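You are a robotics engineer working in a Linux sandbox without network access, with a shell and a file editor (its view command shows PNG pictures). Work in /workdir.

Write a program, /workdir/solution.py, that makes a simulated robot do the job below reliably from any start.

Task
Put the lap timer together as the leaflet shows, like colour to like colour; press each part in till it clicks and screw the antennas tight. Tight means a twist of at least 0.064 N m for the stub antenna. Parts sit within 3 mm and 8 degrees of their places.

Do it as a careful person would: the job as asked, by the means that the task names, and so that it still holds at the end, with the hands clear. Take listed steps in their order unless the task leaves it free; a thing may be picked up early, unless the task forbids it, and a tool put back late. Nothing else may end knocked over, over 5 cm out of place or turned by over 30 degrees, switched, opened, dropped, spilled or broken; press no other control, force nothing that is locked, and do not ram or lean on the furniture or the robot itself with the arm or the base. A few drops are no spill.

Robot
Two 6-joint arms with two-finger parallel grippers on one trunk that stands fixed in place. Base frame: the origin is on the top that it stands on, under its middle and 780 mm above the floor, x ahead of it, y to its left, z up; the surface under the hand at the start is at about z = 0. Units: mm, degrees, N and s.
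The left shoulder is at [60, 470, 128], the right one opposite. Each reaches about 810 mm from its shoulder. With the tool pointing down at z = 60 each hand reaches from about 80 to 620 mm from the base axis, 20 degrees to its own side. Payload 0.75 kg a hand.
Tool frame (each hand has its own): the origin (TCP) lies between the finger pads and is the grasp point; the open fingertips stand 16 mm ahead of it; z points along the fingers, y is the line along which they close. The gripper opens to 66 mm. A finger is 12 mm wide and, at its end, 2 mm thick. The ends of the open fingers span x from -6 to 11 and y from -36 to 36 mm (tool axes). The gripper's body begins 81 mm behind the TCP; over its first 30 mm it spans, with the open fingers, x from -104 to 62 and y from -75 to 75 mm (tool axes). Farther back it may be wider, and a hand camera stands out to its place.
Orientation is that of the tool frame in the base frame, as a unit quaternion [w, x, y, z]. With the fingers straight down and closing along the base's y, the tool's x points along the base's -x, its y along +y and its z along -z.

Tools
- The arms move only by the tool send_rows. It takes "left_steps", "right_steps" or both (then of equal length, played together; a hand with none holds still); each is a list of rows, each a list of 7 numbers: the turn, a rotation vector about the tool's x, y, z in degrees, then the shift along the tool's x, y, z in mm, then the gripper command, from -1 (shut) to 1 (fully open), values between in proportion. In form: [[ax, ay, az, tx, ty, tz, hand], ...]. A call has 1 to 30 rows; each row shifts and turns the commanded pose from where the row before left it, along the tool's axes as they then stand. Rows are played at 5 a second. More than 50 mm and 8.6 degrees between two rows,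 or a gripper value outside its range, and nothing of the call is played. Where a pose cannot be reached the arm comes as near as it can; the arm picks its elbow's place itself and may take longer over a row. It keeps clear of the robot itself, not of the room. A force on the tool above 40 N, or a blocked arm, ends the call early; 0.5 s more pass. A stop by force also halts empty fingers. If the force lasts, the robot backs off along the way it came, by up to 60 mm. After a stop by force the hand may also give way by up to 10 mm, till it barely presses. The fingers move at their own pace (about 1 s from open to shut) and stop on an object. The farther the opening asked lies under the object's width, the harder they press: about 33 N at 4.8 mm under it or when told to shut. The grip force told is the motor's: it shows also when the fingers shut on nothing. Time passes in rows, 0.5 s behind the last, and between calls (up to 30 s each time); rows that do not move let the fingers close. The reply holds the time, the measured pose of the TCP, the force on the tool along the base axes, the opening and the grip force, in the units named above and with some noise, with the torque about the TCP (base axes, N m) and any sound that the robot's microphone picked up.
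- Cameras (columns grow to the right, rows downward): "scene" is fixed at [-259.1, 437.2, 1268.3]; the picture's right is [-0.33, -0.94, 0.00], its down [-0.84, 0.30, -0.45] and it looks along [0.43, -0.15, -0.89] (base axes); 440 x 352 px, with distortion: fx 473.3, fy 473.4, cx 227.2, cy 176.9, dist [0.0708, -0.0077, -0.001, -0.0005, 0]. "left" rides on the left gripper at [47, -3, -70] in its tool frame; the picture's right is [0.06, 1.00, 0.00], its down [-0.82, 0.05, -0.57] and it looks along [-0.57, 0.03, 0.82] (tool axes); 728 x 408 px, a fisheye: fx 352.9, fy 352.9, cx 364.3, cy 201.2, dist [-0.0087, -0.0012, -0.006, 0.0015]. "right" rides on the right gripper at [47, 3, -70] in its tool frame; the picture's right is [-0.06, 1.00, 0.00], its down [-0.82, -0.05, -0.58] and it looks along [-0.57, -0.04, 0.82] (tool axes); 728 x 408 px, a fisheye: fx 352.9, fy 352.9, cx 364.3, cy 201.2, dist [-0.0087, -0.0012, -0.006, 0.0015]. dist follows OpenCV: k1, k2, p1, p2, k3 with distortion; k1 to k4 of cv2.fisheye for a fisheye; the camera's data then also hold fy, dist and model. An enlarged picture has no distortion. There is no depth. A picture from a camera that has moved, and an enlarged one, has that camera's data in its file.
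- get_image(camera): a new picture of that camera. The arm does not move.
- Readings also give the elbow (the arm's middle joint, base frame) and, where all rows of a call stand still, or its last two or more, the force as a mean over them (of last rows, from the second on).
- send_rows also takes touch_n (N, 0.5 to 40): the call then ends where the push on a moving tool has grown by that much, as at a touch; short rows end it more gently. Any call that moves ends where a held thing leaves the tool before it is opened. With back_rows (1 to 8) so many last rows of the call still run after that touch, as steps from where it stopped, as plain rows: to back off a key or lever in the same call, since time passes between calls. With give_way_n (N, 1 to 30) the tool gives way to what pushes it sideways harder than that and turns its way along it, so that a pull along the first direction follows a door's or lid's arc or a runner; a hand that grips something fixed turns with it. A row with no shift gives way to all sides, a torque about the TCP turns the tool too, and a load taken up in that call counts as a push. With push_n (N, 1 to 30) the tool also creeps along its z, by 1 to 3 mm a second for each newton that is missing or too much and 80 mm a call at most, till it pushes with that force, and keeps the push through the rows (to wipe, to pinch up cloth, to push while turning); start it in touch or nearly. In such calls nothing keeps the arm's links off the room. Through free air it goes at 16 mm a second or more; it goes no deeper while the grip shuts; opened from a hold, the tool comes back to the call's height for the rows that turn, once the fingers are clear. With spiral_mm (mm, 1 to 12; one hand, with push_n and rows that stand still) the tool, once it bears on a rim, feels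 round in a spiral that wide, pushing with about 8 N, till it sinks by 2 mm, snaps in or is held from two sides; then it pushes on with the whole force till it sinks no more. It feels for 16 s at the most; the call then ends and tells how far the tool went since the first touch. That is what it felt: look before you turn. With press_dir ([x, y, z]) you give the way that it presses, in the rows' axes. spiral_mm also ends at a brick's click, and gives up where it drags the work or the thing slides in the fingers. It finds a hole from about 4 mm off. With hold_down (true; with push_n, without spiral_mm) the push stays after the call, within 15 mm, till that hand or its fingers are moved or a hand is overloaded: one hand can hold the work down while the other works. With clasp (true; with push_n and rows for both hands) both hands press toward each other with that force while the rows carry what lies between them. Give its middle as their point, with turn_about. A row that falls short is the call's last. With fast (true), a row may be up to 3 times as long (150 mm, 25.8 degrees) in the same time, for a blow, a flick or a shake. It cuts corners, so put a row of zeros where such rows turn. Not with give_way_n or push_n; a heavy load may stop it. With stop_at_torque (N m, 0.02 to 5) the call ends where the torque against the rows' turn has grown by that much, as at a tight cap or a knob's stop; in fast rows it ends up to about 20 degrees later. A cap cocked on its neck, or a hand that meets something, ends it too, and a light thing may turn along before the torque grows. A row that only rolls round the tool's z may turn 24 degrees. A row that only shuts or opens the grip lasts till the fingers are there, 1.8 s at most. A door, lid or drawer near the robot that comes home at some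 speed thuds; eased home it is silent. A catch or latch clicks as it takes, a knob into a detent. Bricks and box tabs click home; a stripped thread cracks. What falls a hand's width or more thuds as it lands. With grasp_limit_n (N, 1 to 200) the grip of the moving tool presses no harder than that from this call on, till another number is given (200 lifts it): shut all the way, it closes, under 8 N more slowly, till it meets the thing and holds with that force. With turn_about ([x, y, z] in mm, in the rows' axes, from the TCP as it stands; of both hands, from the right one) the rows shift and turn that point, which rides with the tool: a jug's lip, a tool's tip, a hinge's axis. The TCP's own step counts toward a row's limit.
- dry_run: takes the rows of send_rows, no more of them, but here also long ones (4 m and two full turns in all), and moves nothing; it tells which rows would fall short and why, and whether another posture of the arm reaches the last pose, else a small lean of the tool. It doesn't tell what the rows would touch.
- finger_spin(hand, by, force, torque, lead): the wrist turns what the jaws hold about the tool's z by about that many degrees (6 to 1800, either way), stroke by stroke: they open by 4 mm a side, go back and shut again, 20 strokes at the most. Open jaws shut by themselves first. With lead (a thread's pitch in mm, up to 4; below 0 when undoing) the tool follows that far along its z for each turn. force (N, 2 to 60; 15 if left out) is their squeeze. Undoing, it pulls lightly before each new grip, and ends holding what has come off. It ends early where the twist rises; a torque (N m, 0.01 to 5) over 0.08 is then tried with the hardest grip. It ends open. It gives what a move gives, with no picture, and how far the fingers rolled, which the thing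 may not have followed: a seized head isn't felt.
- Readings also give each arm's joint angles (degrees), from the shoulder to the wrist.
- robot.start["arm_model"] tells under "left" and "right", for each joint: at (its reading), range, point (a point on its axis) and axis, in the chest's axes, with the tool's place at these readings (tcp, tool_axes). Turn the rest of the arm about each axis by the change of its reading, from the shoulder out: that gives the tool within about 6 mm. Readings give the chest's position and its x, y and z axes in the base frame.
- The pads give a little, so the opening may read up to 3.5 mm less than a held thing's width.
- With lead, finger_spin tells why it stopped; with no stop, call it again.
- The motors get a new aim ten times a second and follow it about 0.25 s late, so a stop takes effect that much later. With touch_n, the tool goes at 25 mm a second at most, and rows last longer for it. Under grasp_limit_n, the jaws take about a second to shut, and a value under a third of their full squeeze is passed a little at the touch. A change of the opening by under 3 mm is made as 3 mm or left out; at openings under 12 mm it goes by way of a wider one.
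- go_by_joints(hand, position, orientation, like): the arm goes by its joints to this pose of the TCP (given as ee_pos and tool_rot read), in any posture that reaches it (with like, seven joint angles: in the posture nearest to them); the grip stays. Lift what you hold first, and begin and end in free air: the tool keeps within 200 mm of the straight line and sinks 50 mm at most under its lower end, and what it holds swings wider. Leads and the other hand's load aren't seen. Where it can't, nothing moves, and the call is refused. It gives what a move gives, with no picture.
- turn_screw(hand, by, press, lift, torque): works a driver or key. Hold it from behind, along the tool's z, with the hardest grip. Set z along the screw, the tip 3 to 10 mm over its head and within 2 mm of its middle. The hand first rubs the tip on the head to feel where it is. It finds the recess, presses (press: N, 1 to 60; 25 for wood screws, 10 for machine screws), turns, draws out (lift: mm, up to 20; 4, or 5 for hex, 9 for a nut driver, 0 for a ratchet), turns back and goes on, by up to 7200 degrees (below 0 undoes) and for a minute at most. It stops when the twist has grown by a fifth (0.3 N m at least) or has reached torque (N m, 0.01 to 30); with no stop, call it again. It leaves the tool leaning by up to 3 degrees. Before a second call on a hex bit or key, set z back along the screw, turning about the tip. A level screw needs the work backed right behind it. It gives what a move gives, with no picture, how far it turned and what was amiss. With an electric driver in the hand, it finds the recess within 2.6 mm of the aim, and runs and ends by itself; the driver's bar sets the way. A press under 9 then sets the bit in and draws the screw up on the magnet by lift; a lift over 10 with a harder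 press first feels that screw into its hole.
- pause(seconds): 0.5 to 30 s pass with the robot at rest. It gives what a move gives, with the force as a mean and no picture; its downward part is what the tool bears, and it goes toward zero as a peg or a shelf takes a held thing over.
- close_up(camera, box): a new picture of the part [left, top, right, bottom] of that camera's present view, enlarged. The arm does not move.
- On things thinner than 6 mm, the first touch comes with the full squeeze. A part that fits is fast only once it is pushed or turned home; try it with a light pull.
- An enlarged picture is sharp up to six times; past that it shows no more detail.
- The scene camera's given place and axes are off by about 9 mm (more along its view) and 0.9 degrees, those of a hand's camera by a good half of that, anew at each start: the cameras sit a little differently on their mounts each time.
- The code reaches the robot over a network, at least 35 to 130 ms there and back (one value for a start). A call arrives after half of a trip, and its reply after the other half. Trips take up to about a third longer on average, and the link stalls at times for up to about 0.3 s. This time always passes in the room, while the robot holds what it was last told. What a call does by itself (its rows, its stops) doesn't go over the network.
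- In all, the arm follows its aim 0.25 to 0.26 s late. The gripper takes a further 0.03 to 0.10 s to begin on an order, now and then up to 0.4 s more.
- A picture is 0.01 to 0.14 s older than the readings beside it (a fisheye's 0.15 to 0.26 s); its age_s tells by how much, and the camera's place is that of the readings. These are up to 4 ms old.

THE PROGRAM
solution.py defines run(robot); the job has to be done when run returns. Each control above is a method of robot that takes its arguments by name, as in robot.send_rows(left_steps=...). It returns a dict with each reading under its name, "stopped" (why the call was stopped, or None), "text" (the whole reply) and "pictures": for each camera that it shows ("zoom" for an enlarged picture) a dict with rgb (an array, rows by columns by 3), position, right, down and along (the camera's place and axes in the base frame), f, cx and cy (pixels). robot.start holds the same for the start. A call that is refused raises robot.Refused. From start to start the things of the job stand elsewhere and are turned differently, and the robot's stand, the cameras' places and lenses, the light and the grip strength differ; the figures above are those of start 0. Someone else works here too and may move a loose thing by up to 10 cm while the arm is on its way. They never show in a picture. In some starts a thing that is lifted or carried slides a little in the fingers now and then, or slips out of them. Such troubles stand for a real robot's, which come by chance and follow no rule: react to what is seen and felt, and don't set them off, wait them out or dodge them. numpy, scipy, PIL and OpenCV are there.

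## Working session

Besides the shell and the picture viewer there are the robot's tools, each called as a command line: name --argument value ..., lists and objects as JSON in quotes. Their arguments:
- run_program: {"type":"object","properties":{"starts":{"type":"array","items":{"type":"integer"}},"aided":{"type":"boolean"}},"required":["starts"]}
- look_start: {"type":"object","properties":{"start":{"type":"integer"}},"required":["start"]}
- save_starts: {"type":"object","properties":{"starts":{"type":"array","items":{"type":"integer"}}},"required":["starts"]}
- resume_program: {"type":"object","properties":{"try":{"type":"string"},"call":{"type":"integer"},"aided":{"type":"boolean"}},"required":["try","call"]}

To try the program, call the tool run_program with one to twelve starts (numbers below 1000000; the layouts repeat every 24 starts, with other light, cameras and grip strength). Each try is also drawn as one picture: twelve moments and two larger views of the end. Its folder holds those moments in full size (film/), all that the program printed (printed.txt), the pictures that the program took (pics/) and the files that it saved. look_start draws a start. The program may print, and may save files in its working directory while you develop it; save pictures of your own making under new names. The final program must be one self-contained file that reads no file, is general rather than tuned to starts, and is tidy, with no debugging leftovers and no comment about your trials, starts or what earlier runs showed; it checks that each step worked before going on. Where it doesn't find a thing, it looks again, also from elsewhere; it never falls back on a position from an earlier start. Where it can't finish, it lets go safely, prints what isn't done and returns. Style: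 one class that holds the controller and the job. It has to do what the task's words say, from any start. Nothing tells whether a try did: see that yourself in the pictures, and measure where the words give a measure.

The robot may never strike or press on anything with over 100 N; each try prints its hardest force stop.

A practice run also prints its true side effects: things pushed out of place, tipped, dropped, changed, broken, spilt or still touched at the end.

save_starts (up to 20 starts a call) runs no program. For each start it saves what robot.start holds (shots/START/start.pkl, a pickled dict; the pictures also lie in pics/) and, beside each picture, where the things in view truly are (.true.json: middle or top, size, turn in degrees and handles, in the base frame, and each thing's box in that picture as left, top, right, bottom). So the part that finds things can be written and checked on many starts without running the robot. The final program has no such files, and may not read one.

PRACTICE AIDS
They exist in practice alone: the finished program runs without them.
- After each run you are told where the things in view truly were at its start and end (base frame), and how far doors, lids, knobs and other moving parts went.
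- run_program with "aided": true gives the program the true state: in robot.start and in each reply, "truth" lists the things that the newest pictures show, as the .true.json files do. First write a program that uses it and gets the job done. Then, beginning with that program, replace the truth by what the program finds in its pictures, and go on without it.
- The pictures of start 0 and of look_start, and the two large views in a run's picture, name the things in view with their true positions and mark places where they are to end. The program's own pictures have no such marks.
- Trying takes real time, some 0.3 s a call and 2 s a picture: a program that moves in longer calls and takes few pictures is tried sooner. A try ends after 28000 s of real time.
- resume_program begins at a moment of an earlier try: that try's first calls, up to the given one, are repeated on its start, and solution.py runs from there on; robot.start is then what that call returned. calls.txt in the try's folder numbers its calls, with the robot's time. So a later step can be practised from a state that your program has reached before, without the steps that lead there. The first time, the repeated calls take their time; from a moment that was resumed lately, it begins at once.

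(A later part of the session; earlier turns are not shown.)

```bash
cd /workdir/dev; ls; cat l.sh brief.sh b.sh; wc -l p1_vision.py p2_models.py p3_job.py dbg.py; ls ../runs | tail -30
```

```text
ana1.py
arm.py
axis.pkl
b.sh
base_cal.pkl
base_cal2.pkl
brief.sh
cal.py
cal_base.py
cal_base2.py
cal_f3.py
cal_f4.py
cal_fing.py
cal_fing2.py
cal_misc.py
cal_rack.py
ctl0.py
dbg.py
dbg0.py
dry.py
dry2.py
e1.py
e2.py
e3.py
e4.py
e5.py
e6.py
e7.py
e8.py
ed.py
job0.py
l.sh
lib.py
mine.py
mine2.py
models.py
off.py
old
ortho.py
p1_vision.py
p2_models.py
p3_job.py
p3_v1.py
rack_cal.pkl
show.py
t.py
t10.py
t11.py
t12.py
t13.py
t14.py
t15.py
t16.py
t17.py
t18.py
t2.py
t3.py
t4.py
t5.py
t6.py
t7.py
t8.py
t9.py
vis.py
x1.py
x2.py
x3.py
x4.py
x5.py
x_head.py
#!/bin/bash
grep -v '^  File\|^ *[a-z~]*\^\|~~\|^Traceback\|^    \(try\|return\|self\|raise\|if \|o=\|t=\|say\|turn\)' /workdir/runs/$1*/dbg.txt | tr -s ' ' | sed 's/\[ /[/g; s/ \]/]/g' | cut -c1-${2:-170}
#!/bin/bash
# brief.sh DIR: one line per part
awk '/^=====/{printf "\n%s %s %s %s:",$2,$3,$4,$5} /peck from/{gsub(/.*from/,""); gsub(/#.*/,""); gsub(/ +/," "); printf " P%s",$0; pk=1; next} pk&&/held/{h=$2; gsub(/.*miss/,""); gsub(/ +/," "); printf "->%s(%s)",$0,h; pk=0} /SLID/{printf " SLID"} /snap/{printf " snap"} /FAILED/{printf " F"} /    seat/{gsub(/ +/," "); printf "%s",$0} /TROUBLE/{printf " %s",$0} /stroke/{n=$0; sub(/.*\) /,"",n); sub(/ w .*/,"",n); sub(/ False/,"",n); sub(/ True/,"T",n); printf " %s",n} /SET DOWN/{printf " SETDOWN"} /Traceback/{printf " CRASH"} /limit|blocked|leant|left the tool|slip|thud|crack/{printf " [%s]",substr($0,4,90)}' $1/dbg.txt; echo
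#!/bin/bash
cd /workdir/dev; cat p1_vision.py p2_models.py p3_job.py dbg.py $1 > ../solution.py; python3 -m py_compile ../solution.py && echo built
  344 p1_vision.py
  161 p2_models.py
  878 p3_job.py
  106 dbg.py
 1489 total
036_start42
036_start43
037_start29
037_start33
037_start35
037_start37
037_start40
037_start42
037_start53
037_start56
037_start57
037_start61
037_start68
037_start70
038_start37
039_start37
040_start29
041_start0
042_start29
042_start33
042_start35
042_start37
042_start39
042_start40
042_start41
042_start44
042_start45
042_start53
042_start56
042_start61
```

```bash
cd /workdir/dev; cat p1_vision.py p2_models.py
```

```text
"""Puts the lap timer together with the left arm, guided by its hand camera.

Every thing is described by a few convex solids. Their outlines are fitted to the edges in the hand camera's
pictures, which gives the fingers, the part and its place in one and the same picture, whatever the arm's own errors.
"""
from functools import lru_cache
from itertools import product
from types import SimpleNamespace

import cv2
import numpy as np
from numpy.linalg import inv, norm
from scipy.spatial import ConvexHull
from scipy.spatial.transform import Rotation

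COLOURS = dict(red=(165, 40, 38), yellow=(195, 155, 35), green=(50, 130, 60), blue=(42, 72, 150),
               white=(190, 185, 180), grey=(105, 105, 106), board=(36, 48, 38), black=(30, 28, 27),
               hole=(22, 20, 18), gold=(165, 125, 50), wood=(140, 116, 88), rack=(122, 94, 58),
               silver=(165, 152, 138), pcb=(36, 92, 54), purple=(112, 55, 150), orange=(175, 72, 28),
               cream=(160, 152, 142), brass=(85, 62, 25), vent=(8, 8, 8))
OPPONENT = np.array([[0.35, 0.35, 0.35], [0.71, -0.71, 0.0], [0.41, 0.41, -0.82]], np.float32)
NEAR, WIDE = [174, 0, 554, 380], [64, 0, 664, 408]
DOWN = np.diag([-1.0, 1.0, -1.0, 1.0])
UP = np.array([0.0, 0.0, 1.0])


# Geometry

def frame(position=(0, 0, 0), turn=(0, 0, 0)):
    """A 4 x 4 pose from a position and a rotation vector in degrees or a rotation matrix."""
    pose = np.eye(4)
    turn = np.asarray(turn, float)
    pose[:3, :3] = turn if turn.ndim == 2 else Rotation.from_rotvec(turn, degrees=True).as_matrix()
    pose[:3, 3] = position
    return pose


def twist(pose):
    """Position and rotation vector (degrees) of a pose, as six numbers."""
    return np.r_[pose[:3, 3], Rotation.from_matrix(pose[:3, :3]).as_rotvec(degrees=True)]


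def apply(pose, points):
    return np.asarray(points, float) @ pose[:3, :3].T + pose[:3, 3]


def unit(vectors):
    return vectors / (norm(vectors, axis=-1, keepdims=True) + 1e-12)


def angle(first, second):
    return np.degrees(np.arccos(np.clip((unit(first) * unit(second)).sum(-1), -1, 1)))


def wrap(degrees):
    return (degrees + 180) % 360 - 180


def spin(degrees):
    return frame(turn=(0, 0, degrees))


def lifted(pose, height):
    return frame((0, 0, height)) @ pose


def backed(pose, distance):
    return pose @ frame((0, 0, -distance))


def gap(goal, pose):
    """The shift and the turn, in base axes, from one pose to another."""
    return np.r_[goal[:3, 3] - pose[:3, 3], twist(goal @ inv(pose))[3:]]


def shifted(pose, change):
    """A pose after a shift and a turn about its own origin, both in base axes."""
    return frame(pose[:3, 3] + change[:3], (frame(turn=change[3:]) @ pose)[:3, :3])


def leaning(pose):
    """A pose, and the same leant to each side, as a part leans in a loose hole."""
    sides = [apply(spin(yaw), (1, 0, 0)) for yaw in range(0, 360, 30)]
    return [pose] + [shifted(pose, np.r_[0, 0, 0, lean * side]) for lean, pitch in ((11, 2), (22, 1)) for side in sides[::pitch]]


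def plumb(axis):
    """The shortest turn, as a rotation vector in degrees, from straight up to an axis."""
    return unit(np.cross(UP, axis)) * angle(UP, axis)


def heading(pose):
    """The turn about the vertical that is left when a pose's z is set upright."""
    return twist(frame(turn=-plumb(pose[:3, 2])) @ pose)[5]


def leeway(pose, pivot, deviations):
    """Covariance, in a pose's own axes, of shifts along and turns about the axes of a pivot pose."""
    pivot = inv(pose) @ pivot
    axes = pivot[:3, :3]
    lever = np.block([[axes, np.radians(np.cross(pivot[:3, 3], axes.T)).T], [np.zeros((3, 3)), axes]]) * deviations
    return lever @ lever.T


def block(x, y, size_x, size_y, bottom, top, corner=0.0, bevel=0.0):
    """Corner points of an upright box with rounded corners and a bevelled top."""
    angles = np.radians([0, 30, 60, 90] if corner > 2 else [0, 90] if corner else [45])
    levels = [(bottom, 0), (top - bevel, 0), (top, bevel)] if bevel else [(bottom, 0), (top, 0)]
    return np.array([(x + i * (size_x / 2 - corner - inset + corner * np.cos(a)),
                      y + j * (size_y / 2 - corner - inset + corner * np.sin(a)), z)
                     for z, inset in levels for i in (-1, 1) for j in (-1, 1) for a in angles])


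def lathe(x, y, profile, sides=24):
    """Points of an upright round body, from (radius, height) pairs."""
    angles = np.arange(sides) * 2 * np.pi / sides
    return np.array([(x + r * np.cos(a), y + r * np.sin(a), z) for r, z in profile for a in angles])


def moved(solids, pose):
    return [(apply(pose, points), colour, weight) for points, colour, weight in solids]


def shape(solids):
    """Edges and planes of convex solids, each given as (points, colour, weight of its outline in a fit)."""
    ends, normals, owner, planes, first, count = [], [], [], [], [], 0
    for index, (points, _, _) in enumerate(solids):
        hull = ConvexHull(points)
        faces = hull.equations
        for face, (corners, neighbours) in enumerate(zip(hull.simplices, hull.neighbors)):
            for k, other in enumerate(neighbours):
                if other > face and faces[face, :3] @ faces[other, :3] < 0.9999:
                    ends.append((count + corners[k - 1], count + corners[k - 2]))
                    normals.append((faces[face, :3], faces[other, :3]))
                    owner.append(index)
        first.append(len(planes))
        planes.extend(np.unique(faces.round(5), axis=0))
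        count += len(points)
    return SimpleNamespace(solids=solids, points=np.vstack([s[0] for s in solids]), ends=np.array(ends),
                           normals=np.array(normals), owner=np.array(owner), planes=np.array(planes, np.float32),
                           first=np.array(first), colours=np.array([COLOURS[s[1]] for s in solids], float),
                           weights=np.array([s[2] for s in solids], float))


def skin(model):
    """Points along a model's edges and, wider apart, on its faces."""
    def thinned(points, pitch):
        return points[np.unique((points / pitch).round(), axis=0, return_index=True)[1]]

    edges = [np.linspace(a, b, 2 + int(norm(b - a) / 9)) for a, b in model.points[model.ends]]
    faces = [np.linspace(np.linspace(a, b, 14), np.linspace(a, c, 14), 14).reshape(-1, 3)
             for points, _, _ in model.solids for a, b, c in points[ConvexHull(points).simplices]]
    return np.vstack([thinned(np.vstack(edges), 2), thinned(np.vstack(faces), 14)])


def cast(model, pose, rays):
    """Distance to the first solid along each camera ray, and which solid that is."""
    back = inv(pose)
    slope = (rays @ back[:3, :3].T).astype(np.float32) @ model.planes[:, :3].T
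    slope[np.abs(slope) < 1e-9] = 1e-9
    depth = -(model.planes[:, :3] @ back[:3, 3] + model.planes[:, 3]).astype(np.float32) / slope
    enter = np.maximum.reduceat(np.where(slope < 0, depth, -1e9), model.first, axis=1)
    leave = np.minimum.reduceat(np.where(slope > 0, depth, 1e9), model.first, axis=1)
    enter = np.where((enter < leave) & (enter > 0), enter, np.inf)
    return enter.min(1), enter.argmin(1)


# Pictures

def camera_pose(picture):
    axes = Rotation.from_matrix(np.array([picture[k] for k in ("right", "down", "along")]).T).as_matrix()
    return frame(picture["position"], axes)


def white_balance(rgb):
    """The gain for each colour channel that gives the desk, the warmer of the bright areas, its usual colour."""
    pixels = rgb.reshape(-1, 3).astype(float)
    pixels = pixels[pixels.sum(1) > 0.7 * np.percentile(pixels.sum(1), 70)]
    warmth = np.clip((pixels[:, 0] - pixels[:, 2]) / pixels.sum(1) * 700 + 50, 0, 255).astype(np.uint8)
    return COLOURS["wood"] / np.median(pixels[warmth > cv2.threshold(warmth, 0, 1, cv2.THRESH_OTSU)[0]], axis=0)


def make_view(picture, gain):
    """An undistorted picture, ready for fitting."""
    rgb = cv2.GaussianBlur((picture["rgb"] * gain).astype(np.float32), (0, 0), 0.8)
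    return SimpleNamespace(tones=rgb @ OPPONENT.T, hsv=cv2.cvtColor(rgb, cv2.COLOR_RGB2HSV), f=picture["f"],
                           centre=np.array([picture["cx"], picture["cy"]]), size=np.array(rgb.shape[1::-1]))


def project(view, points):
    return points[..., :2] / np.maximum(points[..., 2:], 1.0) * view.f + view.centre


def rays_of(view, pixels):
    flat = (np.asarray(pixels, float) - view.centre) / view.f
    return unit(np.concatenate([flat, np.ones_like(flat[..., :1])], -1))


def sample(image, pixels, border=cv2.BORDER_REPLICATE):
    pixels = pixels.astype(np.float32)
    return cv2.remap(image, pixels[..., 0], pixels[..., 1], cv2.INTER_LINEAR, borderMode=border)


def blobs(view, colour):
    """Middles and areas, in pixels, of the patches of a colour. Black is taken with and without its grey sheen."""
    hue, saturation, value = cv2.split(view.hsv)
    if colour == "black":
        masks, way = [value < 52, (value < 52) | (value < 85) & (saturation < 0.27)], cv2.MORPH_OPEN
    else:
        wanted = cv2.cvtColor(np.float32([[COLOURS[colour]]]), cv2.COLOR_RGB2HSV)[0, 0, 0]
        width, least = (11, 0.58) if wanted < 70 else (26, 0.3)
        masks, way = [(np.abs(wrap(hue - wanted)) < width) & (saturation > least) & (value > 55)], cv2.MORPH_CLOSE
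    patches = []
    for mask in masks:
        _, _, stats, middles = cv2.connectedComponentsWithStats(cv2.morphologyEx(mask.astype(np.uint8), way, np.ones((5, 5))))
        patches += [(middle, area) for middle, area in zip(middles[1:], stats[1:, cv2.CC_STAT_AREA])
                    if all(norm(middle - other) > 3 for other, _ in patches)]
    return patches


def paleness(view):
    """A picture that is 1 on paper and paint, -1 on wood and 0 on anything dark."""
    _, saturation, value = cv2.split(view.hsv)
    return np.clip((0.27 - saturation) * 15, -1, 1) * (value > 60)


def outline(view, model, pose, others, count=500):
    """Visible points of a model's outlines, with their direction and the change of colour across them."""
    eye = inv(pose)[:3, 3]
    a, b = model.points[model.ends[:, 0]], model.points[model.ends[:, 1]]
    facing = np.einsum("eki,ei->ek", model.normals, eye - a) > 0
    pa, pb = apply(pose, a), apply(pose, b)
    ua, ub = project(view, pa), project(view, pb)
    keep = (facing[:, 0] != facing[:, 1]) & (model.weights[model.owner] > 0) & (pa[:, 2] > 15) & (pb[:, 2] > 15)
    keep &= (np.maximum(ua, ub) > 0).all(1) & (np.minimum(ua, ub) < view.size).all(1)
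    length = np.where(keep, np.minimum(norm(ub - ua, axis=1), 800), 0)
    total = np.cumsum(length)
    marks = np.arange(1.0, total[-1], max(2.0, total[-1] / (2 * count)))
    edge = np.searchsorted(total, marks)
    part = ((total[edge] - marks) / length[edge])[:, None]
    points = a[edge] * (1 - part) + b[edge] * part
    pixels = project(view, apply(pose, points))
    out = unit(ub - ua)[edge] @ np.array([[0, 1], [-1, 0]])
    towards = project(view, apply(pose, points + 0.1 * model.normals[edge].sum(1))) - pixels
    out *= np.sign((out * towards).sum(1))[:, None]
    inside = ((pixels > 3) & (pixels < view.size - 4)).all(1)
    edge, points, pixels, out = (v[inside] for v in (edge, points, pixels, out))
    rays = rays_of(view, np.vstack([pixels - 1.2 * out, pixels + 2.0 * out]))
    depth, solid = cast(model, pose, rays)
    colour = np.where(np.isfinite(depth)[:, None], model.colours[solid], COLOURS["wood"])
    own = np.where(np.isfinite(depth), solid, -1)
    for other, other_pose in others:
        other_depth, other_solid = cast(other, other_pose, rays)
        nearer = other_depth < depth
        depth[nearer], colour[nearer], own[nearer] = other_depth[nearer], other.colours[other_solid[nearer]], -1
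    n, solid = len(edge), model.owner[edge]
    step = (colour[n:] - colour[:n]) @ OPPONENT.T
    seen = (own[:n] == solid) & (norm(step, axis=1) > 18) & (depth[n:] > norm(points - eye, axis=1) - 2.5)
    return SimpleNamespace(points=points[seen], out=out[seen], step=step[seen], solid=solid[seen], edge=edge[seen],
                           weight=model.weights[solid[seen]], light=(colour[n:] + colour[:n])[seen] @ OPPONENT[0] / 2)


def response(change, step):
    """How well changes of colour agree with the expected steps: about 1 for a full match."""
    size = norm(step, axis=1)[:, None]
    along = np.einsum("nki,ni->nk", change, step) / size
    aside = np.sqrt(np.maximum((change ** 2).sum(2) - along ** 2, 0))
    return (along - 0.5 * aside) / (0.45 * size)


def match(view, marks, pixels, span):
    """For each outline point, the offset to the best edge within span pixels, and its strength."""
    offsets = np.arange(-span - 3, span + 4)
    profile = sample(view.tones, pixels[:, None] + offsets[:, None] * marks.out[:, None])
    shade = np.clip(marks.light / (profile[..., 0].mean(1) + 1), 1, 2)
    strength = shade[:, None] * response(profile[:, 4:] - profile[:, :-4], marks.step)
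    left, mid, right = strength[:, :-2], strength[:, 1:-1], strength[:, 2:]
    peaks = np.where((mid >= left) & (mid > right), np.clip(mid, 0, 1.5), 0)
    best = (np.sqrt(peaks) * np.exp(-0.5 * (offsets[3:-3] / span) ** 2)).argmax(1)
    rows = np.arange(len(best))
    left, mid, right, peak = (v[rows, best] for v in (left, mid, right, peaks))
    fine = np.clip(0.5 * (left - right) / np.minimum(left - 2 * mid + right, -1e-6), -0.5, 0.5)
    return offsets[3:-3][best] + fine, np.clip((peak - 0.15) / 0.35, 0, 1)


def best_shift(view, marks, pixels, span):
    """The shift in the picture that lays an outline best on the picture's edges."""
    stride = max(1, len(pixels) // 200)
    pixels, out, step = pixels[::stride], marks.out[::stride], marks.step[::stride]
    pitch = max(2.0, span / 20)
    line = np.arange(-span, span + 1, pitch)
    shifts = np.stack(np.meshgrid(line, line), -1).reshape(-1, 2)
    soft = cv2.GaussianBlur(view.tones, (0, 0), 0.5 * pitch)
    spots = pixels[:, None] + shifts
    change = sample(soft, spots + pitch * out[:, None]) - sample(soft, spots - pitch * out[:, None])
    score = marks.weight[::stride] @ np.clip(response(change, step), 0, 1)
    return shifts[(score * (1 - 0.1 * (shifts ** 2).sum(1) / span ** 2)).argmax()]


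def slopes(view, pose, points):
    """Pixel motion of model points for a shift (mm) and a turn (degrees) in the model's own axes."""
    seen = apply(pose, points)
    lens = np.zeros((len(points), 2, 3))
    lens[:, 0, 0] = lens[:, 1, 1] = view.f / seen[:, 2]
    lens[:, :, 2] = -view.f * seen[:, :2] / seen[:, 2:] ** 2
    lens = lens @ pose[:3, :3]
    return np.concatenate([lens, np.radians(np.cross(points[:, None], lens))], 2)


def fit(view, model, guess, spread, others=(), search=0, spans=(12, 8, 5, 3, 3, 3)):
    """Fit a model's pose in the camera to the picture's edges.

    spread is the covariance of the guess in the model's own axes, others are (model, pose) pairs that hide it or
    lie behind it, and search is how many pixels the guess may be off. The score is the matched share of the outline.
    """
    prior, pose = inv(spread), guess
    for turn, span in enumerate(((search,) if search else ()) + tuple(spans)):
        if turn < 3 or turn == len(spans) - 2:
            marks = outline(view, model, pose, others)
        if len(marks.points) < 15:
            return SimpleNamespace(pose=guess, score=0.0, count=0)
        pixels = project(view, apply(pose, marks.points))
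        if search and turn == 0:
            offset = marks.out @ best_shift(view, marks, pixels, span)
            strength, span = np.ones(len(offset)), 1e3
        else:
            offset, strength = match(view, marks, pixels, span)
        goal = (pixels * marks.out).sum(1) + offset
        for _ in range(3):
            miss = goal - (project(view, apply(pose, marks.points)) * marks.out).sum(1)
            rows = np.einsum("ni,nij->nj", marks.out, slopes(view, pose, marks.points))
            noise = 1.5 + 0.5 * min(span, 12)
            weight = marks.weight * strength / (1 + (miss / (0.3 * span)) ** 2) / noise ** 2
            change = np.linalg.solve(rows.T @ (rows * weight[:, None]) + prior,
                                     rows.T @ (weight * miss) - prior @ twist(inv(guess) @ pose))
            pose = pose @ frame(change[:3], change[3:])
    close = np.abs(miss) < 1 + 0.2 * view.f / apply(pose, marks.points)[:, 2]
    score = np.average(strength * close, weights=marks.weight)
    return SimpleNamespace(pose=pose, score=score, count=len(miss))


def merit(found):
    """Ranks fits of one thing: a good match counts, and so does a long visible outline."""
    return found.score * found.count ** 0.5


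# The hand and the things of the job

SLOTS = dict(red=57, yellow=19, green=-19, blue=-57)
RACK_SLOTS = dict(yellow=69, blue=23, red=-23, green=-69)
POSTS = ((66, 69), (22, 23), (-22, -23), (-66, -69))
HOLDERS = (39, -39)
AIMS = ((0, 0), (0, 0), (0.7, 0), (-0.7, 0), (0, 0.7), (0, -0.7), (1, 1), (-1, -1), (1, -1), (-1, 1))
PITCHES = (0, 12, -12, 24, -24, 35, -35, 45, -45)


def finger_solids(width):
    """The two fingers, in the tool's frame; only their ends count in a fit."""
    tip = [(x, y, 16) for x in (8.9, -1.1) for y in (-0.1, 1.6)]
    middle = [(x, y, -20) for x in (16, -14.1) for y in (3.5, 17.8)]
    root = [(x, y, z) for x in (24, -26) for y in (7, 29) for z in (-52, -73)]
    return [(np.array([(x, side * (width / 2 + y), z) for x, y, z in points]), "black", weight)
            for side in (-1, 1) for points, weight in ((tip + middle, 1), (middle + root, 0))]


@lru_cache
def hand_points(width):
    """Points on the whole hand, in the tool's frame."""
    body = (block(-2, 0, 66, 152, -110, -73), block(51, 0, 22, 44, -92, -70), block(-75, 0, 80, 44, -143, -97))
    return skin(shape(finger_solids(width) + [(points, "black", 0) for points in body]))


def thing(name, solids, key=None, rests=(((0, 0, 0), 360),), **details):
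    """A thing with its pose on what carries it (on; None is the desk).

    key is the colour, middle and area of a patch to spot it by; rests are the turns in which it can lie,
    each with the span of headings that look different; a round thing has an axis. A part is looked at from its
    stations and then goes in along its path, shifted by one of its aims; these count from the mouth of its seat,
    which lies by entry above the seat.
    """
    model = shape(solids)
    rests = [(lifted(frame(turn=turn), -apply(frame(turn=turn), model.points)[:, 2].min()), span) for turn, span in rests]
    usual = dict(name=name, model=model, key=key, rests=rests, pose=None, on=None, missing=True, last_seen=None,
                 seen_close=None, cradle=None, tried=[], axis=None, box=NEAR, stations=((0, 0, 30), (0, 0, 14), (0, 0, 7)),
                 path=(frame((0, 0, 1.5)), frame((0, 0, -3.5))), aims=AIMS, slop=2.5, feet=[(0, 0, 0)], rock=4,
                 threaded=False, done=False)
    return SimpleNamespace(**{**usual, **details})


def grips(pinch, depth, opening, yaw=0, pitches=PITCHES, shifts=(0,), rolls=(0,), along=1.0, cost=0.0):
    """Ways to pinch a part at a point: the tool's pose in the part's frame before and after the fingers shut."""
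    def tool(flip, pitch, shift, roll):
        return frame(pinch, (0, 0, yaw + flip)) @ DOWN @ frame(turn=(roll, pitch, 0)) @ frame((-along, shift, -depth))
    return [SimpleNamespace(open=tool(flip, pitch, shift, roll), shut=tool(flip, pitch, 0, 0),
                            opening=min(66, opening + 2 * abs(shift)),
                            cost=cost + 0.05 * pitch ** 2 + 0.05 * shift ** 2 + 0.3 * roll ** 2)
            for flip, pitch, shift, roll in product((0, 180), pitches, shifts, rolls)]


def timer_base():
    """The base has its origin on the desk under its middle, and x towards the antenna posts."""
    solids = [(block(0.5, 0, 148.6, 172, 3, 10, 5, 0.85), "grey", 0.3),
              (block(59.4, 0, 30.8, 172, 10, 26.8, 5, 0.85), "grey", 0.5),
              (block(-17.3, 0, 104, 163, 10, 12.9), "board", 0),
              (block(-14.6, 27, 10.1, 58.6, 12.9, 20.35, 0.4, 0.4), "white", 1),
              (block(-14.6, 19, 3.45, 36.5, 20.33, 20.37), "hole", 1),
              (block(-14.6, 47, 3.45, 12.5, 20.33, 20.37), "hole", 1),
              (lathe(-13.6, -51, [(10, 12.9), (10, 19.25)]), "white", 1),
              (lathe(-13.6, -51, [(4.35, 19.23), (4.35, 19.27)]), "hole", 1)]
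    solids += [(block(x, 0, 3, 166, 10, 16.5), "grey", 0) for x in (-69.8, 35.2)]
    solids += [(block(-17.3, y, 108, 3, 10, 16.5), "grey", 0) for y in (-81.5, 81.5)]
    for colour, y in SLOTS.items():
        solids += [(block(18.4, y, 10.1, 24.5, 12.9, 20.35, 0.4, 0.4), colour, 1),
                   (block(18.4, y, 3.48, 18.5, 20.33, 20.37), "hole", 1)]
    for y, _ in POSTS:
        solids += [(lathe(62.45, y, [(4.7, 26.8), (4.7, 28.45)], 12), "gold", 0.5),
                   (lathe(62.45, y, [(3, 28.45), (3, 35), (2, 36)], 12), "gold", 1)]
    for y in HOLDERS:
        solids += [(block(-51.5, y, 24.8, 71.8, 12.9, 14.55), "black", 0),
                   (block(-51.5, y - 34.5, 24.8, 2.8, 14.55, 28.65, 0.4, 0.4), "red", 1),
                   (block(-51.5, y + 34.5, 24.8, 2.8, 14.55, 28.65), "black", 0)]
        solids += [(block(-51.5, y + at, a, b, 14.55, 14.6), "white", 1)
                   for at, a, b in ((-13.85, 1.8, 8.5), (-13.85, 8.5, 1.8), (14.05, 1.8, 10))]
    base = thing("base", solids, ("blue", (18.4, SLOTS["blue"], 19), 300))
    base.rests = [(frame(), 360)]
    return base


def parts_rack():
    holes = [lathe(79.5, y, [(6.9, 13.98), (6.9, 14.02)]) for _, y in POSTS] + [block(-32, 42, 4, 54, 13.98, 14.02)]
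    holes += [block(-79, y, 4, 19.3, 13.98, 14.02) for y in RACK_SLOTS.values()]
    return thing("rack", [(block(0, 0, 199.7, 189.8, 0, 14, 6, 0.8), "rack", 0.2)] + [(hole, "hole", 0.6) for hole in holes])


def leaflet():
    """The standing leaflet has its origin under the middle of its front foot."""
    wedge = np.array([(x, y, z) for x, z in ((0, 0), (134, 265), (193, 0)) for y in (-210, 210)])
    return thing("leaflet", [(wedge, "white", 0)])


def wall():
    return thing("wall", [(block(100, 0, 200, 2400, 0, 900), "white", 0)])


def card(colour):
    """A receiver card; like the other upright parts, it has its origin at the end that goes in."""
    solids = [(np.vstack([block(0, 0, 8.7, 25.8, 31, 39, 1, 1), block(0, 0, 6.7, 23.8, 30, 31)]), colour, 0.35),
              (block(0, 0, 2.8, 25.7, 9, 30), colour, 1), (block(0, 0, 9, 19.6, 12.2, 29.4, 0.3, 0.3), "silver", 1),
              (block(0, 0, 2.8, 18, 0, 9), colour, 0.5)]
    return thing(f"{colour} card", solids, (colour, (0, 0, 35), 300), [((0, 90, 0), 360), ((90, 0, 0), 360)],
                 turns=[spin(0), spin(180)], grips=grips((0, 0, 35), 8, 42), size=26,
                 seat=frame((18.4, SLOTS[colour], 11.35)), entry=9, push=18, cradle=frame((-79, RACK_SLOTS[colour], 5)))


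def processor():
    solids = [(block(0, 0, 2.8, 57.7, 9, 37.7), "pcb", 1), (block(-2.9, 11, 5.75, 25.9, 12, 34.5), "black", 0.25),
              (block(-2, -16.1, 4, 15.5, 22, 34), "silver", 0.5),
              (block(0, -8, 2.8, 36, 0, 9), "gold", 0), (block(0, 20, 2.8, 12, 0, 9), "gold", 0)]
    return thing("processor", solids, ("pcb", (0, 0, 24), 1000), [((0, 90, 0), 360), ((0, -90, 0), 360)],
                 turns=[spin(0)], grips=grips((0, 0, 32), 9, 66), size=58,
                 seat=frame((-14.6, 27, 11.35)), entry=9, push=20, cradle=frame((-32, 42, 5)))


def beeper():
    """The beeper stands on its pin, leans or lies. It hardly shows against the board, so it is first held over the desk."""
    solids = [(lathe(0, 0, [(11, 9), (11, 21), (10.2, 22)]), "black", 1),
              (lathe(0, 0, [(3.2, 0), (4, 1), (4, 9)]), "black", 0.6), (lathe(0, 0, [(1.4, 21.98), (1.4, 22.02)], 12), "vent", 2.5)]
    ways = grips((0, 0, 16), 10, 42, pitches=range(-108, 109, 12))
    ways += grips((0, 0, 16), 12, 31, pitches=range(-108, 109, 12), cost=25)
    return thing("beeper", solids, ("black", (0, 0, 15), 520), [((0, 0, 0), 1), ((0, 51, 0), 360), ((0, 90, 0), 360)],
                 axis=2, rock=1, stations=((0, -80, 40), (0, 0, 30), (0, 0, 14), (0, 0, 7)),
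                 turns=[spin(a) for a in range(0, 360, 15)], grips=ways, size=22,
                 seat=frame((-13.6, -51, 10.25)), entry=9, push=20)


def cell(y):
    """A cell has its origin in its middle, and its red end towards -y. It is slid in aslant, against the black plate."""
    solids = moved([(lathe(0, 0, [(9, -22.3), (9, 31.8), (8.3, 32.5)]), "purple", 1),
                    (lathe(0, 0, [(8.2, -32.5), (9.1, -31.6), (9.1, -22.3)]), "red", 1)], frame(turn=(-90, 0, 0)))
    path = [frame((0, along, height), (tilt, 0, 0)) for along, height, tilt in ((-2, 5, -8), (-2, -0.5, -8), (4, -0.5, -8), (4, -6, 0))]
    ways = [way for at in (0, 13, -13, 25, -25) for depth, opening, cost in ((11, 40, 0), (13, 27, 25))
            for way in grips((0, at, 0), depth, opening, 90, cost=cost + 100 * abs(at))]
    return thing("cell", solids, ("purple", (0, 4.5, 0), 1000), axis=1, path=path, feet=[(0, -32, 0), (0, 32, 0)],
                 turns=[frame(turn=(0, a, 0)) for a in range(-40, 41, 8)], grips=ways, size=18,
                 seat=frame((-51.5, y, 23.55)), entry=14, push=26)


def hood():
    """The hood hides the base from the camera, so it is first held to one side. It goes on corner first."""
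    solids = [(block(0, 0, 114, 172, 0, 46.5, 4.2, 1.8), "cream", 1), (block(0, 0, 15, 63.4, 46.5, 64, 2.8, 1.8), "orange", 1)]
    solids += [(block(0, side * y, 58.5, 1.9, 46.48, 46.52), "hole", 1) for side in (-1, 1) for y in range(48, 73, 6)]
    ways = grips((0, 0, 57), 9, 40, 90, (0, 10, -10), (0, 10, -10, 19, -19), (0, 7, -7))
    path = [frame(spot, (2, -3, 0)) for spot in ((-6, -4.5, 8), (-6, -4.5, 0.7), (3.5, 3.5, 0.7))] + [frame((2.5, 2.5, -4.5))]
    return thing("hood", solids, ("orange", (0, 0, 60), 1300), [((0, 0, 0), 180)], box=WIDE,
                 stations=((-85, -30, 56), (-5, 0, 52), (-5, 0, 8), (-8, 0, 8)), path=path, aims=((0, 0), (0, 2.5), (0, -2.5)), slop=7,
                 turns=[spin(0), spin(180)], grips=ways, size=16, seat=frame((-17.3, 0, 10.5)), entry=6, push=28)


def antenna(y, rack_y):
    solids = [(lathe(0, 0, [(4.95, 34), (8.05, 38.5), (8.05, 65.8), (6.07, 70)]), "black", 1),
              (lathe(0, 0, [(5.25, 11.3), (4.95, 34)]), "black", 1), (lathe(0, 0, [(6.4, 0), (6.4, 10.8)]), "brass", 1),
              (lathe(0, 0, [(6.4, 10.8), (6.1, 11.3)]), "gold", 0.5)]
    return thing("antenna", solids, ("black", (0, 0, 46), 700), [((0, 90, 0), 360), ((0, 0, 0), 1)], axis=2,
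                 turns=[spin(a) for a in range(0, 360, 15)], grips=grips((0, 0, 60), 8, 34, along=0), size=16,
                 seat=frame((62.45, y, 28.2)), entry=7.8, threaded=True, cradle=frame((79.5, rack_y, 4.5)))
```

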